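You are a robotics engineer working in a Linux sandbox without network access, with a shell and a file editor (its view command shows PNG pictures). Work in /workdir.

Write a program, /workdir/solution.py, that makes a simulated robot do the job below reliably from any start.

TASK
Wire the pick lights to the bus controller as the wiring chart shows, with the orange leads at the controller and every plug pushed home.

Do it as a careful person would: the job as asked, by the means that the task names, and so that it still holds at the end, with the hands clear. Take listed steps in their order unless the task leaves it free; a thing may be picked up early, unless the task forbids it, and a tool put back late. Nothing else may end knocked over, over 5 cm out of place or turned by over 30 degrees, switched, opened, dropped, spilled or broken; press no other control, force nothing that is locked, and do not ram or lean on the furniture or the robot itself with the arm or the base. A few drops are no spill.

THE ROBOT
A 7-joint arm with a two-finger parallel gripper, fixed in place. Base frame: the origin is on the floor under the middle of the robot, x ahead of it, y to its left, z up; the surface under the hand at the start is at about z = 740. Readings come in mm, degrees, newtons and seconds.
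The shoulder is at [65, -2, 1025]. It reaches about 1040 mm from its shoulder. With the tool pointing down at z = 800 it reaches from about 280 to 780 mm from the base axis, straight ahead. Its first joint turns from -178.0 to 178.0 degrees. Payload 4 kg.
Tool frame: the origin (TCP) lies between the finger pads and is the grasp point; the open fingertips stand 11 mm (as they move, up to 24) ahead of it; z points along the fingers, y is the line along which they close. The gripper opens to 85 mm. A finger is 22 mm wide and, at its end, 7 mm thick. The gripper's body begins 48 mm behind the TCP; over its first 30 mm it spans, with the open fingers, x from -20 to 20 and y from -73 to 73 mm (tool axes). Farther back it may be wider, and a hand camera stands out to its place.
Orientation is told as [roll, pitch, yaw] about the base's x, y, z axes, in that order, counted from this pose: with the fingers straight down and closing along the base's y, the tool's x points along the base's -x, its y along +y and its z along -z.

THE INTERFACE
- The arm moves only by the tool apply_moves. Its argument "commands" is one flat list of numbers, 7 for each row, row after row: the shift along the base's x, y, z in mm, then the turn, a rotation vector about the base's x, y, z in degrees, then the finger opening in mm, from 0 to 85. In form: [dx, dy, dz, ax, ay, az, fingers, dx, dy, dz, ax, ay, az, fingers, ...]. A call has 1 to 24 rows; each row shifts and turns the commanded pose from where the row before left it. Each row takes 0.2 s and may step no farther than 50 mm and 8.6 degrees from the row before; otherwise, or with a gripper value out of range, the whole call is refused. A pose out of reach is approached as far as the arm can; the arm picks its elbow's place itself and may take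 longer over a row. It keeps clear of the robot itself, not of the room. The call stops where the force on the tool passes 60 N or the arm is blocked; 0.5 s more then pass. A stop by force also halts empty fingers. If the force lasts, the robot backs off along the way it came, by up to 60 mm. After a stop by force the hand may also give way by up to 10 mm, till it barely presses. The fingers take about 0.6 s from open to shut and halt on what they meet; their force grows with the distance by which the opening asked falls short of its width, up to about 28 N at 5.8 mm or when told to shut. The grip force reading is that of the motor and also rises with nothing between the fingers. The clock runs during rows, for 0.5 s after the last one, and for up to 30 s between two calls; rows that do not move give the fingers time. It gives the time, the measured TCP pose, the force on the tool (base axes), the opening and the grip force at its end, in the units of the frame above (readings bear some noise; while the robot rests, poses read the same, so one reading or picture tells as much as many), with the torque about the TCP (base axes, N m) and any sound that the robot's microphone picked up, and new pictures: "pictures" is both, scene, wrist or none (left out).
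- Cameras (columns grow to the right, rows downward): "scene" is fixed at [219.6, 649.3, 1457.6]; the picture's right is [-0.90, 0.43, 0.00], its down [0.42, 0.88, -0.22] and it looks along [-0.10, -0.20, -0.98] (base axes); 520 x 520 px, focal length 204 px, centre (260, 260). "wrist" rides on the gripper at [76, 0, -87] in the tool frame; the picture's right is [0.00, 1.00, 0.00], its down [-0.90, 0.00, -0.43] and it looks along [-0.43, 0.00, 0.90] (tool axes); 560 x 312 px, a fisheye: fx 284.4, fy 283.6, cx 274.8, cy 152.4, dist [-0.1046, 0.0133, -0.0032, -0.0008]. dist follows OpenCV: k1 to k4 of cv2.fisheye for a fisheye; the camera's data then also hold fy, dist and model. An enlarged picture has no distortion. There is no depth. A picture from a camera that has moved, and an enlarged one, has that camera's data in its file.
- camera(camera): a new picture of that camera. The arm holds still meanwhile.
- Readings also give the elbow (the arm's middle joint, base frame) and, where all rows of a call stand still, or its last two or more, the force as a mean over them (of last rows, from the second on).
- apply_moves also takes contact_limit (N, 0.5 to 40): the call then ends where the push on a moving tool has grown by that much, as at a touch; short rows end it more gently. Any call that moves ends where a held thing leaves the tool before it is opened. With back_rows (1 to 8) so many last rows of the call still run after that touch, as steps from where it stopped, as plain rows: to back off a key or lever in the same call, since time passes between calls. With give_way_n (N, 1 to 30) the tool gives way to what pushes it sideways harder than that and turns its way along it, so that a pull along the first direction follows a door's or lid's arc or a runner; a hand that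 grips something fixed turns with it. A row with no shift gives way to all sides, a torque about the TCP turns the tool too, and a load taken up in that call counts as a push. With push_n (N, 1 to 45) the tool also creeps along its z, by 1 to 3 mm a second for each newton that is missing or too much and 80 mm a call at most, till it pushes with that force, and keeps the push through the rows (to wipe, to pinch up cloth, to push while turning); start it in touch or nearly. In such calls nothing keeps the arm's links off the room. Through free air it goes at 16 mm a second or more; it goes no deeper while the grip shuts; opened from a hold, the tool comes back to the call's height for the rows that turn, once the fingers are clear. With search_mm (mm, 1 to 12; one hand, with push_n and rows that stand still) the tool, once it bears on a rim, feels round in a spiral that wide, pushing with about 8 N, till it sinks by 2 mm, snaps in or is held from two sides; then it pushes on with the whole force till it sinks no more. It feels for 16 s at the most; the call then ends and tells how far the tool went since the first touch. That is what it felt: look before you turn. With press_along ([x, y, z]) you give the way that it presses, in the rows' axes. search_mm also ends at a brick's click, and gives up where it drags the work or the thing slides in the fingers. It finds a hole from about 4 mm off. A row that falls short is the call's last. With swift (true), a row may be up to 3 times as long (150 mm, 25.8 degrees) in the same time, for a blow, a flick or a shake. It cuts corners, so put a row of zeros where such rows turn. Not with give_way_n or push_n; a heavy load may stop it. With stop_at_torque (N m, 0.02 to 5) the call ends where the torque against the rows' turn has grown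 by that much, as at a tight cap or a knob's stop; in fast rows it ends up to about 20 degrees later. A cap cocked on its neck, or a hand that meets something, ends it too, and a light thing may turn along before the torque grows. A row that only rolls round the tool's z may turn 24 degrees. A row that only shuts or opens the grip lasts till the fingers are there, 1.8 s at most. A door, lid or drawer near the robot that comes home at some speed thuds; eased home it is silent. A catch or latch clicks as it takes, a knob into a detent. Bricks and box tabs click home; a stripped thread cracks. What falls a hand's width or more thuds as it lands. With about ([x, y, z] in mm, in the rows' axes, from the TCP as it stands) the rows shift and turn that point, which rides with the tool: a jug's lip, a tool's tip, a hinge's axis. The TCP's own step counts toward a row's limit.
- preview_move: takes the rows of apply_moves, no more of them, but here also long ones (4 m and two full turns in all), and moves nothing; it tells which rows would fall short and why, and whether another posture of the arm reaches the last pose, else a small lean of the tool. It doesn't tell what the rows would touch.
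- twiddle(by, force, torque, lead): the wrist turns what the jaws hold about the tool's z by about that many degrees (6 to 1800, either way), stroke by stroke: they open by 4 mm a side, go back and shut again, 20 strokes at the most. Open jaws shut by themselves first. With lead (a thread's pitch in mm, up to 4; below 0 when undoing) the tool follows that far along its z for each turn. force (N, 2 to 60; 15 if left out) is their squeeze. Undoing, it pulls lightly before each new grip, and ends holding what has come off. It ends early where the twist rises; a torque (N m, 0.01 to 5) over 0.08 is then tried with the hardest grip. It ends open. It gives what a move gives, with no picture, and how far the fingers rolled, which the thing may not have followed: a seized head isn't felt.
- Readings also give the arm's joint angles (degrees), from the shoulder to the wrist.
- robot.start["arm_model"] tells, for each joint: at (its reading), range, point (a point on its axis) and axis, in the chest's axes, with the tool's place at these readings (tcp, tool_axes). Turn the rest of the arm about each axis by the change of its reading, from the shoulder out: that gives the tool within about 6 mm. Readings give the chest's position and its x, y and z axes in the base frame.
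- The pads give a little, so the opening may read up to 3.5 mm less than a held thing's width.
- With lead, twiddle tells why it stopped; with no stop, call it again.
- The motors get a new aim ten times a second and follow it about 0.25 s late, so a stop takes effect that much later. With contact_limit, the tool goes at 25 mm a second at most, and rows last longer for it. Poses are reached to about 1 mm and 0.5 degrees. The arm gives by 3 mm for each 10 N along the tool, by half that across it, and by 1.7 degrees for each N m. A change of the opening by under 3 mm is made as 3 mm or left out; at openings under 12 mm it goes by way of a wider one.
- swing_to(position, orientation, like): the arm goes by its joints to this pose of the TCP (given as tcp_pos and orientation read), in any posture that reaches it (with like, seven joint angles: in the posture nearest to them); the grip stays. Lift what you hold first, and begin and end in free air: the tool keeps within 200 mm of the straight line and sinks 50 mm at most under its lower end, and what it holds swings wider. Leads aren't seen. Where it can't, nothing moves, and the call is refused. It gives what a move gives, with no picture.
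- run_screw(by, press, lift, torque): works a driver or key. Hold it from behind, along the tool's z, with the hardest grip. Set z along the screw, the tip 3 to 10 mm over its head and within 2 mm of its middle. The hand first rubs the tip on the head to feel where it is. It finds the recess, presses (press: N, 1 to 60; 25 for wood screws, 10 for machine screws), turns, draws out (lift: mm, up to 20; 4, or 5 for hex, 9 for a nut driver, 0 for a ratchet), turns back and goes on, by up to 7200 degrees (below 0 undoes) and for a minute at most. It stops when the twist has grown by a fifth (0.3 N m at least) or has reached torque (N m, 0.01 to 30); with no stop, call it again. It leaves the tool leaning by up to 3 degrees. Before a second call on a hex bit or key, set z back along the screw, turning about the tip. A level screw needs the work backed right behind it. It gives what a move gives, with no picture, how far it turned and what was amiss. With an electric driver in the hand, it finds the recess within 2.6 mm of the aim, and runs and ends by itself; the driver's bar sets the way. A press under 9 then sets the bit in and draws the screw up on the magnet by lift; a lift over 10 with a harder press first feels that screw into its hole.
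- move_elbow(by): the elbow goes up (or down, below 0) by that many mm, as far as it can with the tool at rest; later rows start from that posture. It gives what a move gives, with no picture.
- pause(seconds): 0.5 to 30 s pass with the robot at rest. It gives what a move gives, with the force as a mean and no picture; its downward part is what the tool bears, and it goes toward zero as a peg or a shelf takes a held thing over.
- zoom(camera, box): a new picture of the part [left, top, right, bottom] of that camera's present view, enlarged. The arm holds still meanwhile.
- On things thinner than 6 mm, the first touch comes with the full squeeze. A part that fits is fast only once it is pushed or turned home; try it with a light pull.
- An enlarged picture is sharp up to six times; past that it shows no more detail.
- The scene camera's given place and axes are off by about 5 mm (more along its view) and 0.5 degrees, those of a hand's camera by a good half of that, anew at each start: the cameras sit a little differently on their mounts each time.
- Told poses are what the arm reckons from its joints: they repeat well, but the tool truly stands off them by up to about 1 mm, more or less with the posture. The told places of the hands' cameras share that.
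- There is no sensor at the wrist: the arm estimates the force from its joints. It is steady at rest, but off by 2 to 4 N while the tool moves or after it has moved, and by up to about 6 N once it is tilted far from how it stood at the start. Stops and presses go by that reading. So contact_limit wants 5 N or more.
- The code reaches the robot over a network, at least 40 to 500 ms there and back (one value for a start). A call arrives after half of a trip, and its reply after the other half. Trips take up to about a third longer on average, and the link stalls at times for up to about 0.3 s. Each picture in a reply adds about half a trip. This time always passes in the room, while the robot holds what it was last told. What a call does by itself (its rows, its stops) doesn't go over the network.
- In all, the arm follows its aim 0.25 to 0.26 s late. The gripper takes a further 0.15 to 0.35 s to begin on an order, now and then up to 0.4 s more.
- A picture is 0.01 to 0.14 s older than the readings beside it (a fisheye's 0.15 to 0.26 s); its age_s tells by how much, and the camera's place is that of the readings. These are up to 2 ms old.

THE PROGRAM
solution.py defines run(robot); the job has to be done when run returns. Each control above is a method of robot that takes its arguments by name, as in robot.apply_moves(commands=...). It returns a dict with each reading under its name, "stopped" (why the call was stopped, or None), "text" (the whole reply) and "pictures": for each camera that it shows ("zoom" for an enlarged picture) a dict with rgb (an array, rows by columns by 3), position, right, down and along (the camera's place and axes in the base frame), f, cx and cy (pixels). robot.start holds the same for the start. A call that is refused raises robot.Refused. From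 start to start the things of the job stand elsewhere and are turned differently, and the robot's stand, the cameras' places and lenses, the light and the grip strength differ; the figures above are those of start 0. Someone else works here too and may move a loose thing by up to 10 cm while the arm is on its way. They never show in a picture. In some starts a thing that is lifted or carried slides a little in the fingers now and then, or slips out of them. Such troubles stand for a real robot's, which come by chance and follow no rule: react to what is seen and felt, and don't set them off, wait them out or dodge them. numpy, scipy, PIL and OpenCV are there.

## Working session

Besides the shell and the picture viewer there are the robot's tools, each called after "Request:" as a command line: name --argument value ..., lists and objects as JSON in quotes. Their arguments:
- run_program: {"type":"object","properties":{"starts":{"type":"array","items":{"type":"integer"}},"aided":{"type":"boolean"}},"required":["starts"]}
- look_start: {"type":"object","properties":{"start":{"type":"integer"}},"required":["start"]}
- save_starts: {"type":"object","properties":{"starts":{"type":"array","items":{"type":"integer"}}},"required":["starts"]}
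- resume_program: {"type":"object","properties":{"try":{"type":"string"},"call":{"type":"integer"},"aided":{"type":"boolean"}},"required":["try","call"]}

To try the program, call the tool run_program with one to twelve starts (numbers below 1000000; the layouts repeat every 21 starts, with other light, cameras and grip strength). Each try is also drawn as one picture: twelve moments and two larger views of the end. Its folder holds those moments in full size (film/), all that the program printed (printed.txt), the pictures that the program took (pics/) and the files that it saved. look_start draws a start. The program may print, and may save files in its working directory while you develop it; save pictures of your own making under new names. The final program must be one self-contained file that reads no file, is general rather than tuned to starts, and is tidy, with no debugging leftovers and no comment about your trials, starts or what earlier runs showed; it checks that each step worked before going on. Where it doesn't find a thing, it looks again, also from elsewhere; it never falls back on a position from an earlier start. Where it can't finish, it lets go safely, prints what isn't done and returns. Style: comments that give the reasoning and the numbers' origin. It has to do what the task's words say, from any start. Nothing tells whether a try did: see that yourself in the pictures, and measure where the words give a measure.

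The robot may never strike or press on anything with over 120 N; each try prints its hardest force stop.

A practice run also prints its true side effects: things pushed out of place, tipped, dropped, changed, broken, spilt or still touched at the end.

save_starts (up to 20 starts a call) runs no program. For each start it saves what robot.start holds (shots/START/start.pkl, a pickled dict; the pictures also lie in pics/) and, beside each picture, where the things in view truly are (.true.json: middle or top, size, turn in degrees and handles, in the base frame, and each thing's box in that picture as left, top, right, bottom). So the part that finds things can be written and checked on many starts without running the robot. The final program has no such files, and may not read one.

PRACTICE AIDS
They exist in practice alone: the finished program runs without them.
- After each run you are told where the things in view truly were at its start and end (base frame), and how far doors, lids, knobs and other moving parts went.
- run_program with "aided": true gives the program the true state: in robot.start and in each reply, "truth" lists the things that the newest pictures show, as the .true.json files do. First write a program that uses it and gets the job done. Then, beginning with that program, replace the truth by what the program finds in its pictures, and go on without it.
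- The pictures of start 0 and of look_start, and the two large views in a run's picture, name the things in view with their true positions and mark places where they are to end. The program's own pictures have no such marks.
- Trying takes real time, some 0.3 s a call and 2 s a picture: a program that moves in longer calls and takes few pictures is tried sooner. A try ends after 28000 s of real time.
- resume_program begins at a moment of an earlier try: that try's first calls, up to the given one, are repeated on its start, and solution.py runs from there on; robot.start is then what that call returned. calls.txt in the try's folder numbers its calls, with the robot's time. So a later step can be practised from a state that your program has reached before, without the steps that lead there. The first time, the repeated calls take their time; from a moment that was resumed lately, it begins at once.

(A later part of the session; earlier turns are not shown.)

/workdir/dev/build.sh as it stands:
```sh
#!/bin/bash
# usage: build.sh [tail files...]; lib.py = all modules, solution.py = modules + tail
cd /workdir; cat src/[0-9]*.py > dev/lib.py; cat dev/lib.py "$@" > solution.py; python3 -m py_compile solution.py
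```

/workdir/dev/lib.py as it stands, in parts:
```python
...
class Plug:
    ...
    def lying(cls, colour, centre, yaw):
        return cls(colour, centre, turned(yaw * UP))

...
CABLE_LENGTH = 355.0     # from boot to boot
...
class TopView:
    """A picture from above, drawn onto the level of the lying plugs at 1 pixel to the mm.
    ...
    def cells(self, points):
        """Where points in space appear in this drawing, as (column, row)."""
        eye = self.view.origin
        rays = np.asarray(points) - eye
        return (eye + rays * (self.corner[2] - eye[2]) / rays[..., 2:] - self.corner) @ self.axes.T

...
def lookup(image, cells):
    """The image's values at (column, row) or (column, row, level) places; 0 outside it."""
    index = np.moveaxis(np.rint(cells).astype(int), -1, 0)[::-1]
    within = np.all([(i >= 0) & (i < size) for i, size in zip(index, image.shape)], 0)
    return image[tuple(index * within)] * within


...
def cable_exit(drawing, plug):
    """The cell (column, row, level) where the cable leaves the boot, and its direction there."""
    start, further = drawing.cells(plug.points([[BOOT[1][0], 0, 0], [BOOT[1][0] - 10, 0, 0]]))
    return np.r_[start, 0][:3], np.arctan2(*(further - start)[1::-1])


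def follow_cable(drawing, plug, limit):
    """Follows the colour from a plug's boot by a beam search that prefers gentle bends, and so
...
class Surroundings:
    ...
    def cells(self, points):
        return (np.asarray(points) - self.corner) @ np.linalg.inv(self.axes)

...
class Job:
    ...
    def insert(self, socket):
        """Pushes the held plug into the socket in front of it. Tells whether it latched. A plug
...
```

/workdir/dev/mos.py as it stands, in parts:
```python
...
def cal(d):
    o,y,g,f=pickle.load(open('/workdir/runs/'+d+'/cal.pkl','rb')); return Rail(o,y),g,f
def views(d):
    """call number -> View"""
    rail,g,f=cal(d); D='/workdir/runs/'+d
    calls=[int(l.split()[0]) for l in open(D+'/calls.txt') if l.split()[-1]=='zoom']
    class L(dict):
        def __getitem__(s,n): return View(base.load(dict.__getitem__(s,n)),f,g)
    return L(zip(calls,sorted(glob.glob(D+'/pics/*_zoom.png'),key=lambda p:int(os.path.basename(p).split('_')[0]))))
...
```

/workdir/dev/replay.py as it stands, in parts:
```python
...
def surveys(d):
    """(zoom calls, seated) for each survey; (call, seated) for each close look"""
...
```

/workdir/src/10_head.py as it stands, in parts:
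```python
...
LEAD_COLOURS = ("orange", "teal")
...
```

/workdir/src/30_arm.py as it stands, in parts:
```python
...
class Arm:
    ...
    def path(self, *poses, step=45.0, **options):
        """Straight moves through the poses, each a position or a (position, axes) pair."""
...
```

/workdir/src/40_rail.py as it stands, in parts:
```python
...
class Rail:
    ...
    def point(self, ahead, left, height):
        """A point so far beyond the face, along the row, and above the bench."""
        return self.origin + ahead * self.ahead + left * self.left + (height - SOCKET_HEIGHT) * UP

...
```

```bash
cd /workdir && W=135 dev/ev 031_start60 'next_step|MISHAP|plan_shift|look_round|^locate|pop|gaps|push_from|^press F' 80; grep -E '^gaps' runs/031_start51/dev.txt
```

```text
#29 next_step ==== (-100,-210,8|-31) -> 10 [1.6s]
#34 locate   (-100,-210,8|-31) 0.94 roll -0 pitch 0 
#54 next_step ==== (-28,-158,8|-13) -> 9 [1.7s]
#59 locate   (-28,-157,8|-12) 0.96 roll 0 pitch -0 
#78 next_step ==== (-118,37,8|11) -> 8 [1.2s]
#83 locate   (-118,37,8|11) 0.96 roll 0 pitch 0 
#102 next_step ==== (-126,81,8|63) -> 5 [1.1s]
#107 locate   (-125,81,7|63) 0.90 roll 0 pitch 0 
#126 next_step ==== (-43,211,8|-5) -> 1 [0.9s]
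#131 locate   (-44,212,9|-6) 0.95 roll -0 pitch 1 
#150 next_step ==== (-51,145,8|-6) -> 4 [0.9s]
#155 locate   (-50,146,9|-7) 0.95 roll -0 pitch 1 
#174 next_step ==== (-34,313,8|-10) -> 3 [0.6s]
#179 locate   (-35,313,9|-10) 0.95 roll -0 pitch 1 
#198 next_step ==== (-74,306,8|42) -> 0 [0.7s]
#203 locate   (-75,305,9|42) 0.91 roll 0 pitch 0 
#222 next_step ==== (-40,-78,8|39) -> 7 [0.5s]
#230 look_round (-39,-78,8|39) mate (-77,-21,8|36) len 354 room [13, 9] [1.0s]
#230 plan_shift (-39,-78,8|39) [-117 -141] -> [-144 -119] open 15 
#242 next_step ==== (-51,-79,8|31) -> 7 [0.5s]
#250 look_round (-51,-79,8|31) mate (-87,-30,8|31) len 360 room [17, 16] [0.9s]
#250 plan_shift (-51,-79,8|31) [-52 -79] -> [-23 -71] open 28 
#262 next_step ==== (-33,-72,8|32) -> 7 [0.5s]
#270 look_round (-33,-71,8|32) mate (-87,-29,8|32) len 354 room [19, 15] [0.9s]
#270 plan_shift (-33,-71,8|32) [-67 -93] -> [-102  -88] open 15 
#283 next_step ==== (-95,-34,8|36) -> 2 
#292 look_round (-95,-34,8|36) mate (-76,-54,8|48) len 360 room [0, 0] [1.1s]
#292 plan_shift (-95,-34,8|36) [-196 -107] -> [-251 -103] open 15 
#304 next_step ==== (-162,-46,8|43) -> 2 [0.5s]
#313 look_round (-161,-46,8|43) mate (-83,-61,8|42) len 360 room [0, 0] [0.9s]
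#313 plan_shift (-161,-46,8|43) [-208  -90] -> [-288  -95] open 15 
#326 next_step ==== (-276,-44,8|75) -> 2 [0.6s]
#332 locate   (-274,-44,7|75) 0.88 roll -0 pitch -0 
#350 next_step ==== (-152,-141,8|-86) -> 7 
#359 look_round (-152,-143,8|-86) mate (-16,173,36|0) len 360 room [0, 0] [1.0s]
#359 plan_shift (-152,-143,8|-86) [-154  -56] -> [-143  -22] open 15 
#369 next_step ==== (-144,-129,8|-90) -> 7 
#377 look_round (-145,-131,8|-90) mate (-16,173,36|0) len 354 room [0, 0] [1.0s]
#377 plan_shift (-145,-131,8|-90) [-145  -68] -> [-126  -16] open 15 
#390 next_step ==== (-140,-95,8|-91) -> 7 
#398 look_round (-139,-92,8|-90) mate (-16,173,36|0) len 354 room [0, 0] [1.0s]
#398 plan_shift (-139,-92,8|-90) [-140  -81] -> [-101  -42] open 28 
#398    #407 t712 apply -113.8 -271.0 299.8 F -0 1 -1 w 28.1 0.1 J -1 49 -67 55 -134 -92 -4  heard: pop, thud
#410 next_step ==== (-70,-195,8|37) -> 7 
#415 locate   (-71,-195,10|36) 0.90 roll 0 pitch -13 
#415 MISHAP in pick a cable lies over the plug
#420 gaps {0: -0.2, 1: 0.0, 2: None, 3: 0.2} 
#424 gaps {4: -1.8, 5: -1.4, 6: None, 7: None} 
#428 gaps {8: -0.2, 9: 0.0, 10: 0.5, 11: None} 
#430 next_step ==== (-94,-330,8|-16) -> 7 
#435 locate   (-94,-330,8|-16) 0.95 roll -0 pitch 0 
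#452 next_step ==== (-65,-226,8|-4) -> 2 [0.5s]
#461 look_round (-66,-226,8|-5) mate (-16,-72,36|0) len 84 room [0, 0] [1.2s]
#461 plan_shift (-66,-226,8|-5) [ -78 -225] -> [ -93 -278] open 28 
#473 next_step ==== (-117,-301,8|-58) -> 2 [0.6s]
#478 locate   (-117,-301,7|-58) 0.89 roll 0 pitch 0 
#497 next_step ==== (-155,-103,8|-27) -> 6 
#507 look_round (-155,-102,8|-27) mate (-62,-177,8|13) len 360 room [0, 0] [0.8s]
#507 plan_shift (-155,-102,8|-27) [-215  -83] -> [-289 -113] open 15 
#520 next_step ==== (-227,-91,8|15) -> 6 
#525 locate   (-226,-91,7|15) 0.96 roll -0 pitch 0 
#542 next_step ==== (-61,-184,8|-1) -> 11 
#550 look_round (-62,-184,8|0) mate (-15,-26,36|0) len 354 room [0, 0] [1.0s]
#550 plan_shift (-62,-184,8|0) [-192 -125] -> [-224 -111] open 15 
#560 next_step ==== (-183,-219,8|-65) -> 11 
#569 look_round (-182,-220,8|-64) mate (-15,-26,36|0) len 354 room [10, 5] [1.0s]
#572 locate   (-181,-223,10|-64) 0.81 roll 5 pitch 3 
#588 gaps {0: -0.3, 1: 0.0, 2: 0.2, 3: 0.3} 
#590 gaps {4: -0.3, 5: 0.0, 6: 2.4, 7: 0.3} 
#590 press False 
#590 push_from_behind 6 2.4 
#604 gaps {4: -0.3, 5: 0.0, 6: 0.2, 7: 0.3} 
#606 gaps {8: -0.2, 9: 0.0, 10: 0.6, 11: 0.3} 
gaps {0: 0.2, 1: 0.1, 2: 0.0, 3: -0.0} 
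gaps {4: 0.3, 5: 0.1, 6: 0.0, 7: -0.1} 
gaps {8: 0.2, 9: 0.0, 10: -0.0, 11: 0.9} 
```

```bash
cd /workdir && ls runs/031_start60/film; python3 -c "
from PIL import Image
im=Image.open('runs/031_start60/film.png'); print(im.size)"
```

```text
00_0s.png
01_39s.png
02_77s.png
03_112s.png
04_163s.png
05_233s.png
06_362s.png
07_499s.png
08_651s.png
09_763s.png
10_894s.png
11_1043s.png
(1280, 1000)
```

```bash
cd /workdir && python3 dev/mos.py 0.55 4 031_start60:226,246,266,288,308,324,350,355,373,394,408,410; sed -n '/#398 zoom/,/#408 zoom/p' runs/031_start60/dev.txt | cut -c1-130
```

```text
   #398 zoom
look_round (-139,-92,8|-90) mate (-16,173,36|0) len 354 room [0, 0] [1.0s]
plan_shift (-139,-92,8|-90) [-140  -81] -> [-101  -42] open 28 
   #399 t694 apply -140.1 -81.3 150.3 F -1 -1 -0 w 27.6 0.1 J 18 44 -43 82 -148 -65 -113 
   #400 t696 apply -139.6 -79.6 104.2 F 1 0 0 w 27.6 0.1 J 20 47 -41 85 -145 -59 -115 
   #401 t698 apply -139.2 -81.2 53.6 F 1 -0 -0 w 27.6 0.1 J 21 51 -38 88 -142 -53 -117 
   #402 t700 apply -140.0 -80.4 29.8 F 1 1 -1 w 27.6 0.2 J 22 53 -36 89 -141 -50 -119 
   #403 t701 apply -139.9 -80.4 30.2 F 1 1 -1 w 19.2 24.7 J 22 53 -36 89 -141 -50 -119 
   #404 t706 apply -101.2 -42.1 31.4 F 0 2 -1 w 19.2 24.8 J 20 64 -55 79 -124 -64 -39 
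   #405 t707 apply -101.2 -42.1 32.3 F 1 2 -2 w 28.1 0.2 J 20 64 -55 79 -124 -64 -39 
   #406 t709 apply -101.9 -42.1 134.6 F 0 -1 -1 w 28.1 0.0 J 19 56 -60 75 -131 -74 -34 
   #407 t712 apply -113.8 -271.0 299.8 F -0 1 -1 w 28.1 0.1 J -1 49 -67 55 -134 -92 -4  heard: pop, thud
   #408 zoom
```

View /workdir/v/a.png

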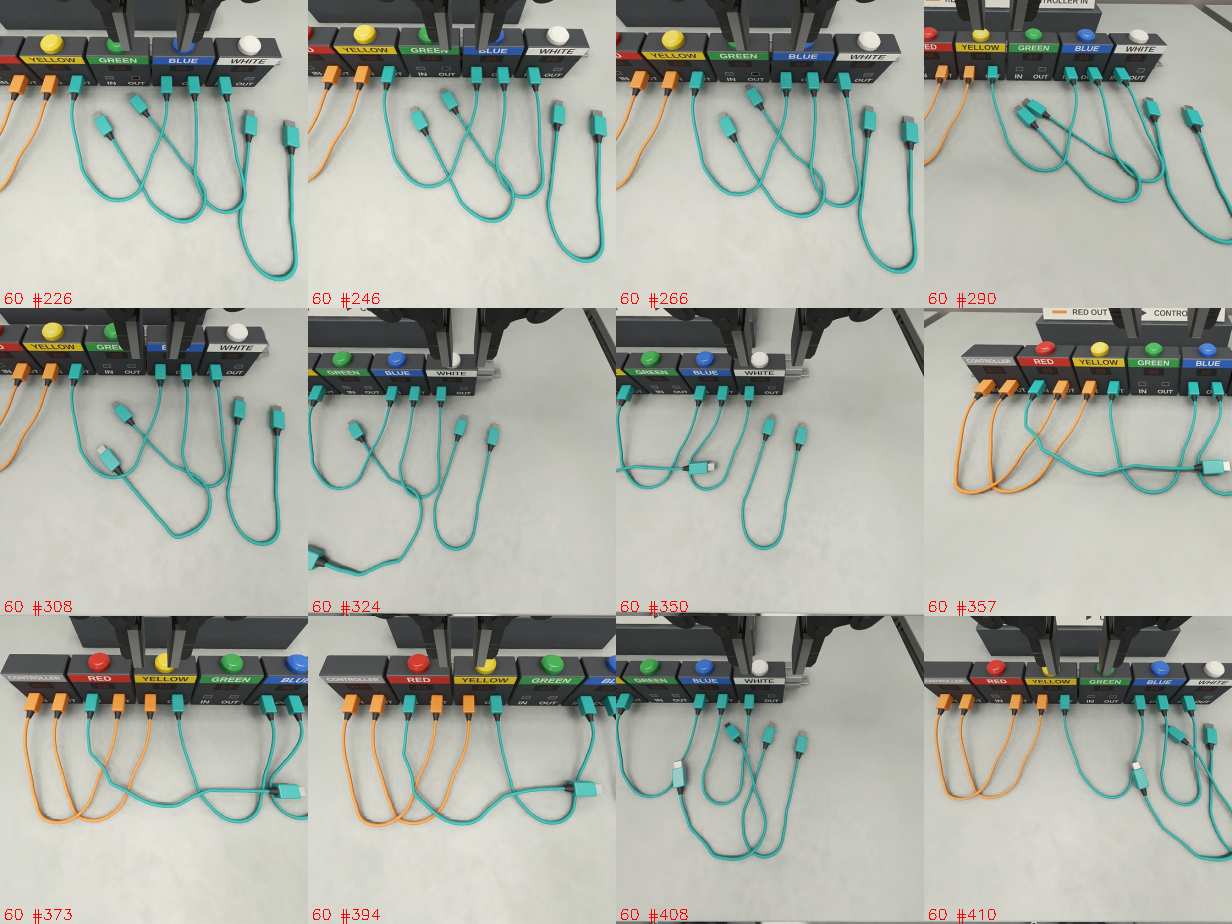

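```bash
cd /workdir && sed -n '/#478 zoom/,/#497 zoom/p' runs/031_start60/dev.txt | grep -E 'snap|measure_hold|press' | cut -c1-140; grep -h -oE 'margin [0-9.]+' runs/016_*/dev.txt runs/02[16]_*/dev.txt runs/031_*/dev.txt | awk '{v=$2; b=v<2?0:v<5?2:v<10?5:v<20?10:20; c[b]++} END{for(k in c) print k, c[k]}' | sort -n; for f in runs/016_*/dev.txt runs/02[16]_*/dev.txt runs/031_*/dev.txt; do awk -v f=$f '/^rank_pairings/{m=0; for(i=1;i<=NF;i++) if($i=="margin") m=$(i+1); if(m<8) print substr(f,6,12), $0}' $f; done | cut -c1-200
```

```text
measure_hold [-1.5 -0.2 21. ] pitch -11.7 
   #488 t845 apply -20.6 173.7 56.3 F -10 -0 2 w 19.2 25.1 J 46 68 -54 61 -118 -66 -52  heard: snap
press True 
2 3
5 3
10 31
20 1156
021_start38/ rank_pairings   (-15,72,36|0)-(-28,256,8|18) (-93,277,8|53)-(-144,346,8|55) margin 4.9 
031_start59/ rank_pairings   (-16,73,36|0)-(-27,257,8|19) (-89,277,8|52)-(-140,346,8|55) margin 4.0 
031_start60/ rank_pairings   (-16,-72,36|0)-(-65,-226,8|-4) (-156,-103,8|-27)-(-56,-174,8|5) margin 4.2 [0.5s]
```

```bash
cd /workdir && W=170 dev/ev 031_start59 'margin [0-9]\\.'; W=170 dev/ev 021_start38 'margin [0-9]\\.';  W=170 dev/ev 031_start60 'margin [0-9]\\.'; grep -B8 'margin 4.0' runs/031_start59/dev.txt | cut -c1-150
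```

```text
#204 rank_pairings   (-16,73,36|0)-(-27,257,8|19) (-89,277,8|52)-(-140,346,8|55) margin 4.0 
#226 rank_pairings   (-15,72,36|0)-(-28,256,8|18) (-93,277,8|53)-(-144,346,8|55) margin 4.9 
#452 rank_pairings   (-16,-72,36|0)-(-65,-226,8|-4) (-156,-103,8|-27)-(-56,-174,8|5) margin 4.2 [0.5s]
#473 rank_pairings   (-16,-72,36|0)-(-117,-301,8|-58) (-156,-102,8|-27)-(-62,-177,8|13) margin 9.1 [0.6s]
   #200 t307 apply -32.1 72.1 136.3 F -1 -3 0 w 28.1 0.0 J -2 57 -64 78 -124 -64 -19 
   #201 t309 apply -113.5 270.6 299.3 F -0 -2 2 w 28.1 0.0 J 12 39 -71 77 -139 -84 -34 
   #202 zoom
find_plugs   orange (-89,277,8|52)0.85 (-27,257,8|19)0.82 (-140,346,8|55)0.80 
   #203 t312 apply -187.9 -219.7 307.5 F 0 -1 0 w 28.1 0.0 J -26 55 -74 45 -129 -95 25 
   #204 zoom
find_plugs   teal (-150,-186,8|23)0.76 (-164,-167,8|5)0.67 
survey (-89,277,8|52) (-140,346,8|55) (-27,257,8|19) (-150,-186,8|23) (-164,-167,8|5) 
rank_pairings   (-16,73,36|0)-(-27,257,8|19) (-89,277,8|52)-(-140,346,8|55) margin 4.0 
```

```bash
cd /workdir && python3 dev/mos.py 0.7 3 031_start59:202,204,206 031_start60:450,452,457; sed -n '/#204 zoom/,/#216/p' runs/031_start59/dev.txt | grep -v '^   #' | cut -c1-150
```

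```text
find_plugs   teal (-150,-186,8|23)0.76 (-164,-167,8|5)0.67 
survey (-89,277,8|52) (-140,346,8|55) (-27,257,8|19) (-150,-186,8|23) (-164,-167,8|5) 
rank_pairings   (-16,73,36|0)-(-27,257,8|19) (-89,277,8|52)-(-140,346,8|55) margin 4.0 
rank_pairings   (-150,-186,8|23)-(-164,-167,8|5) margin 99.0 
next_step ==== (-27,257,8|19) -> 1 
find_plugs   orange (-89,277,8|51)0.94 (-28,257,8|19)0.92 
find_again (-28,257,8|19) strays 0 
locate   (-28,258,9|19) 0.95 roll -0 pitch 1 
```

View /workdir/v/a.png

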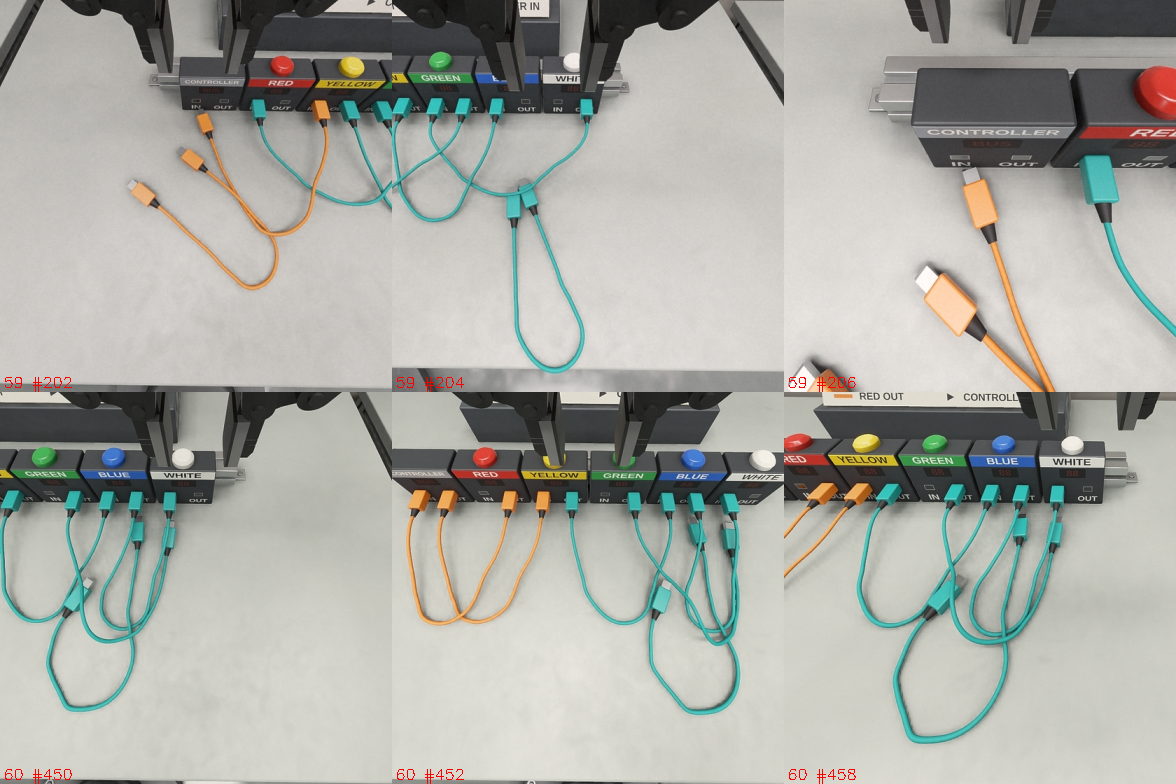

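```bash
cd /workdir && cat > dev/t17.py <<'EOF'
import sys; sys.path.insert(0,'/workdir/dev')
from replay import *
from multiprocessing import Pool
def cases(d):
    """(zooms, seated, list of pairs as logged)"""
    S,_=surveys(d); out=[]; k=-1
    for l in open('/workdir/runs/%s/dev.txt'%d):
        if l.startswith('survey'): k+=1
        elif l.startswith('rank_pairings') and '?' not in l:
            E=[tuple(map(float,m)) for m in re.findall(r'\((-?\d+),(-?\d+),(-?\d+)\|(-?\d+)\)',l)]
            out.append((*S[k],E,float(re.search(r'margin (\S+)',l)[1])))
    return out
def ends_of(rail,tops,E):
    best=None
    for c in LEAD_COLOURS:
        sc=sum(max(lookup(t.tints[c],t.cells(rail.point(a,l,h))) for t in tops) for a,l,h,y in E if h<30)
        if best is None or sc>best[0]: best=sc,c
    return [Plug.lying(best[1],rail.point(a+0.5*np.sign(a),l+0.5*np.sign(l),h),rail.yaw+y) for a,l,h,y in E]
def free_len(top,plug,end):
    goal,out=cable_exit(top,end); best=(np.inf,0)
    for length,paths,way,cost in follow_cable(top,plug,CABLE_LENGTH+60):
        if length>260:
            gap=np.linalg.norm(paths[:,-1]-goal,axis=-1)
            total=cost+(gap/3)**2+4*(1+np.cos(way-out)); k=total.argmin()
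            if total[k]<best[0]: best=total[k],length+(goal-paths[k,-1])[:2]@[np.cos(way[k]),np.sin(way[k])]
    return best
def one(d):
    rail,g,f=cal(d); V=views(d); out=[]
    for z,seated,E,m in cases(d):
        tops=[TopView(V[n],rail,seated) for n in z]; ends=ends_of(rail,tops,E)
        for i in range(0,len(E),2):
            r=min(min(free_len(t,ends[i],ends[i+1]),free_len(t,ends[i+1],ends[i])) for t in tops if all(lookup(t.seen,cable_exit(t,e)[0][:2])>0 for e in ends[i:i+2])) if any(all(lookup(t.seen,cable_exit(t,e)[0][:2])>0 for e in ends[i:i+2]) for t in tops) else (np.inf,0)
            out.append((E[i][2]>30,*r))
    return out
if __name__=='__main__':
    ds=[os.path.basename(p) for p in sorted(glob.glob('/workdir/runs/031_*'))]
    T=np.array(sum(Pool(2).map(one,ds),[])); np.set_printoptions(suppress=True,precision=1,linewidth=200)
    for s in (0,1):
        A=T[(T[:,0]==s)&np.isfinite(T[:,1])]; print(s,len(A),(T[:,0]==s).sum()); print(np.percentile(A[:,1:],[0,1,5,25,50,75,95,99,100],axis=0).T)
EOF
dev/build.sh; time python3 dev/t17.py
```

```text
0 471 471
[[   1.8    2.     2.1    2.4    2.8    5.9 5829.2 6198.2 6513.9]
 [  66.9   76.9   99.4  348.1  349.5  353.1  355.   534.6  584.1]]
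1 86 86
[[    1.1     1.3     1.6     2.      2.3     2.7     5.8  3150.1 10023.5]
 [  288.4   334.5   353.6   360.4   362.8   365.6   372.3   419.6   662.1]]
real	1m38.249s
user	3m3.397s
sys	0m2.607s
```

```bash
cd /workdir && ls && wc -l src/*.py && cat dev/build.sh && cat src/10_head.py src/30_arm.py
```

```text
__pycache__
dev
pics
runs
shots
solution.py
src
src_021
start0
v
   83 src/10_head.py
  107 src/20_view.py
  196 src/30_arm.py
  184 src/40_rail.py
   59 src/50_chart.py
  135 src/60_plug.py
  218 src/70_survey.py
   78 src/72_space.py
   70 src/75_order.py
  141 src/80_hand.py
  405 src/90_job.py
 1676 total
#!/bin/bash
# usage: build.sh [tail files...]; lib.py = all modules, solution.py = modules + tail
cd /workdir; cat src/[0-9]*.py > dev/lib.py; cat dev/lib.py "$@" > solution.py; python3 -m py_compile solution.py
"""Wire the pick lights to the bus controller as the wiring chart shows.

All seeing is done with the hand's camera. The sockets are located first, which also calibrates
that camera, and the chart is read. Then, plug by plug: the bench is surveyed, the cables are
traced to tell which plugs belong together, and a plug is taken, measured in the hand and pushed
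in till its latch snaps. A plug that lies under a cable or too near the modules is first dragged
into the open. At the end all sockets are looked at, and a plug that stands out is pushed home.

Lengths are in mm, angles in degrees, forces in newtons.
"""
import functools
import itertools

import cv2
import numpy as np
from scipy import ndimage
from scipy.optimize import least_squares, linear_sum_assignment
from scipy.spatial.transform import Rotation

UP = np.array([0.0, 0.0, 1.0])
BENCH_Z = 740.0                  # given with the task; the fit of the sockets may correct it
BENCH_DOUBT = 0.5
BENCH_DEPTH = 335.0              # from its front edge to the modules, measured in pictures

# The modules, in mm, measured in close-up pictures of the hardware.
MODULES = ("controller", "red", "yellow", "green", "blue", "white")   # left to right
MODULE_PITCH = 100.0
SOCKET_OFFSET = 23.0             # IN lies so far left of a module's middle, OUT right
SOCKET_HEIGHT = 36.0             # above the bench
LABEL_HEIGHT = 89.0              # middle of the coloured name strip

# Hue ranges in degrees after white balance, each centred on the paint's own hue. Orange
# reaches into yellow, as it turns that way when a picture is overexposed.
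HUES = {"red": (-12, 12), "orange": (14, 58), "yellow": (43, 62),
        "green": (112, 150), "teal": (162, 197), "blue": (207, 235)}
LEAD_COLOURS = ("orange", "teal")


class Trouble(Exception):
    """A step failed in a way that trying again will not mend."""


class Mishap(Exception):
    """A step failed; a fresh look and another try may mend it."""


def unit(v):
    return v / np.linalg.norm(v)


def heading(yaw):
    """The level unit vector at this angle (degrees) from the base's x."""
    return np.array([np.cos(np.radians(yaw)), np.sin(np.radians(yaw)), 0.0])


def bearing(v):
    return float(np.degrees(np.arctan2(v[1], v[0])))


def wrap(angle):
    return (angle + 180.0) % 360.0 - 180.0


def turned(rotvec):
    return Rotation.from_rotvec(rotvec, degrees=True).as_matrix()


def turn_between(a, b):
    """The rotation vector (degrees, base axes) that takes axes a to axes b."""
    return Rotation.from_matrix(b @ a.T).as_rotvec(degrees=True)


FINGERS_DOWN = np.diag([-1.0, 1.0, -1.0])


def axes_of(orientation):
    """The tool's axes (as columns) for a reading of roll, pitch and yaw."""
    return Rotation.from_euler("xyz", orientation, degrees=True).as_matrix() @ FINGERS_DOWN


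def facing(yaw, lean=0.0):
    """Tool axes with the camera looking toward yaw and the fingers leaning that way."""
    return axes_of([0.0, -lean, yaw])


# ---------------------------------------------------------------- the arm

class Chain:
    """The arm's kinematics, from the model that comes with the start readings."""

    def __init__(self, start):
        model = start["arm_model"]
        chest, axes = np.array(start["chest position"]), np.array(start["chest axes"])
        self.at = np.array(model["at"], float)
        self.limits = np.array(model["range"], float)
        self.points = chest + np.array(model["point"]) @ axes
        self.axes = np.array(model["axis"]) @ axes
        self.tcp = chest + np.array(model["tcp"]) @ axes
        self.tool = (np.array(model["tool_axes"]) @ axes).T
        self.shoulder, elbow, wrist = self.points[[1, 3, 5]]
        self.span = np.linalg.norm(elbow - self.shoulder) + np.linalg.norm(wrist - elbow)
        self.hand_length = np.linalg.norm(self.tcp - wrist)

    def forward(self, joints):
        """The TCP, the tool's axes, and each joint's point and axis."""
        steps = turned(self.axes * (np.asarray(joints) - self.at)[:, None])
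        rot, shift, points, axes = np.eye(3), np.zeros(3), [], []
        for step, point, axis in zip(steps, self.points, self.axes):
            points.append(rot @ point + shift)
            axes.append(rot @ axis)
            shift = shift + rot @ (point - step @ point)
            rot = rot @ step
        return rot @ self.tcp + shift, rot @ self.tool, np.array(points), np.array(axes)

    def track(self, joints, position, tool, steps=12):
        """The joints after a straight move made, as the robot does, with least joint motion."""
        joints = np.array(joints, float)
        for left in range(steps, 0, -1):
            tcp, now, points, axes = self.forward(joints)
            jacobian = np.vstack([np.cross(axes, tcp - points).T / 300, axes.T])
            wish = np.r_[(position - tcp) / 300, np.radians(turn_between(now, tool))] / left
            damped = jacobian @ jacobian.T + 1e-3 * np.eye(6)
            joints += np.degrees(jacobian.T @ np.linalg.solve(damped, wish))
        return joints

    def swivel(self, joints):
        """How far (degrees) the elbow is swung to the right of its highest place, and the
        radius of its circle as far as that bears on its height."""
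        shoulder, elbow, wrist = self.forward(joints)[2][[1, 3, 5]]
        line = unit(wrist - shoulder)
        top = unit(UP - line * line[2])
        up, right = (elbow - shoulder) @ top, (elbow - shoulder) @ np.cross(line, top)
        return np.degrees(np.arctan2(right, up)), np.hypot(right, up) * top[2]

    def slack(self, position, tool):
        """How many mm the arm could still stretch at this pose."""
        wrist = position - self.hand_length * tool[:, 2]
        return self.span - np.linalg.norm(wrist - self.shoulder)


class Arm:
    """Moves the tool to poses in the base frame and takes the hand camera's pictures."""

    # With the elbow swung out this far (degrees), all work poses are clear of the joints' limits.
    # It goes to the right, as the robot's mast stands on the left.
    SWIVEL = 47.0

    def __init__(self, robot):
        self.robot = robot
        self.chain = Chain(robot.start)
        self.opening = 85.0
        self.fault = np.zeros(6)
        self.sounds = ""
        self.note(robot.start)
        self.lens = robot.start["pictures"]["wrist"]
        self.gain = colour_cast(np.asarray(self.lens["rgb"], np.float32) / 255)
        view = View(self.lens)
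        self.mount = self.tool.T @ (view.origin - self.position), self.tool.T @ view.axes

    def note(self, reply):
        self.reply = reply
        self.sounds += "".join(line for line in reply["text"].splitlines() if "heard" in line)
        self.position = np.array(reply["tcp_pos"], float)
        self.tool = axes_of(reply["orientation"])
        self.force = np.array(reply["force"], float)
        self.width = reply["gripper_width"]
        self.joints = np.array(reply["joint angles"], float)
        return reply

    def heard(self, sound):
        """Whether there was such a sound since this was last asked."""
        there = sound in self.sounds
        self.sounds = self.sounds.replace(sound, "")
        return there

    def off(self, position, tool=None):
        """How far the tool is from a pose, with a degree counted as a mm."""
        turn = 0 if tool is None else np.linalg.norm(turn_between(self.tool, tool))
        return max(np.linalg.norm(self.position - position), turn)

    def rows(self, rows, **options):
        """Runs rows of shift, turn and opening; a stop ends them."""
        for first in range(0, len(rows), 24):
            flat = [float(x) for row in rows[first:first + 24] for x in row]
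            if self.note(self.robot.apply_moves(commands=flat, **options))["stopped"]:
                break
        return self.reply

    def row(self, shift=(0, 0, 0), turn=(0, 0, 0)):
        return [*shift, *turn, self.opening]

    def path(self, *poses, step=45.0, **options):
        """Straight moves through the poses, each a position or a (position, axes) pair."""
        rows, position, tool = [], self.position, self.tool
        for pose in poses:
            goal, axes = pose if isinstance(pose, tuple) else (pose, tool)
            shift, turn = goal - position, turn_between(tool, axes)
            count = int(max(np.linalg.norm(shift) / step, np.linalg.norm(turn) / 8)) + 1
            rows += [self.row(shift / count, turn / count)] * count
            position, tool = goal, axes
        return self.rows(rows + [self.row()], **options)

    def travel(self, position, tool, **options):
        """A long straight move. The elbow drifts on the way, so it is first set such that
        it is swung out by about the wanted angle on average."""
        now, radius = self.chain.swivel(self.joints)
        then, _ = self.chain.swivel(self.chain.track(self.joints, position, tool))
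        if now > 0 and not (30 < then < 68 and now > 25):
            goal = np.clip(self.SWIVEL - (then - now) / 2, 30, 75)
            rise = radius * (np.cos(np.radians(goal)) - np.cos(np.radians(now)))
            if abs(rise) > 10:
                try:
                    self.note(self.robot.move_elbow(by=float(rise)))
                except self.robot.Refused:
                    pass        # the robot then picks the elbow's place itself
        return self.path((position, tool), **options)

    def grip(self, opening):
        self.opening = float(opening)
        return self.rows([self.row()])

    def is_flipped(self):
        """Whether the arm has the posture that flip_wrist gives it. A move that takes the wrist
        through straight can undo that."""
        return self.joints[5] < 0 < self.chain.swivel(self.joints)[0]

    def flip_wrist(self):
        """As the arm starts, joint 7 is at its end stop just where the camera faces the
        modules. With the wrist flipped it is in mid range there. The flip goes by way of a
        straight wrist, high and close to the base."""
        azimuth = min(bearing(self.position - self.chain.shoulder), 50)
        for joints in ([azimuth, 0, 0, 115, 0, 10, self.joints[6]],
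                       [azimuth, 0, 0, 115, -115, -8, 0],
                       [azimuth - 35, 32, -75, 105, -115, -55, -40]):
            for nudge in range(8):      # the robot's planner may refuse one pose and take the next
                like = np.array(joints, float) + nudge * np.array([0, 0, 0, -0.5, 0, 0, 0.7])
                tcp, tool, _, _ = self.chain.forward(like)
                angles = Rotation.from_matrix(tool @ FINGERS_DOWN).as_euler("xyz", degrees=True)
                try:
                    self.note(self.robot.swing_to(position=tcp.tolist(), like=like.tolist(),
                                                  orientation=angles.tolist()))
                    break
                except self.robot.Refused:
                    continue

    def camera_pose(self, eye, tool):
        """The tool pose that puts the camera at eye."""
        return eye - tool @ self.mount[0], tool

    def look(self):
        return View(self.robot.camera(camera="wrist")["pictures"]["wrist"], self.fault, self.gain)

    def zoom(self, points):
        """An enlarged picture that takes in these points."""
        axes = self.tool @ self.mount[1]
        lens = dict(self.lens, position=self.position + self.tool @ self.mount[0],
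                    right=axes[:, 0], down=axes[:, 1], along=axes[:, 2])
        uv = View(lens, self.fault).pixels(np.reshape(points, (-1, 3)))
        size = np.array(self.lens["rgb"].shape[1::-1])
        middle = np.clip((uv.min(0) + uv.max(0)) / 2, 12, size - 12)
        half = np.maximum(np.ptp(uv, axis=0) / 2, 12)
        box = np.r_[np.maximum(middle - half, 0), np.minimum(middle + half, size)]
        reply = self.robot.zoom(camera="wrist", box=[int(round(x)) for x in box])
        return View(reply["pictures"]["zoom"], self.fault, self.gain)

    def look_down(self, point, yaw, height, half, back=0.0, aside=0.0):
        """An enlarged picture of the bench for half mm round a point, from as nearly above it
        as the arm reaches, or from so far back and aside. The fingers hide what lies over 34
        degrees ahead of their own direction, so they are made to point at the point."""
        inward = heading(bearing(self.chain.shoulder - point))
        for nearer, slant in ((0, 7), (40, 7), (70, 12), (90, 20), (120, 28), (160, 37)):
            behind = max(back, height * np.tan(np.radians(slant)))
            eye = (point + height * UP + nearer * inward
                   - behind * heading(yaw) + aside * heading(yaw + 90))
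            pose = self.camera_pose(eye, facing(yaw, np.degrees(np.arctan2(behind, height)) - 2))
            if self.chain.slack(*pose) > 20:
                break
        self.travel(*pose)
        return self.zoom([point + side * half * heading(yaw + 90) for side in (-1, 1)])
```

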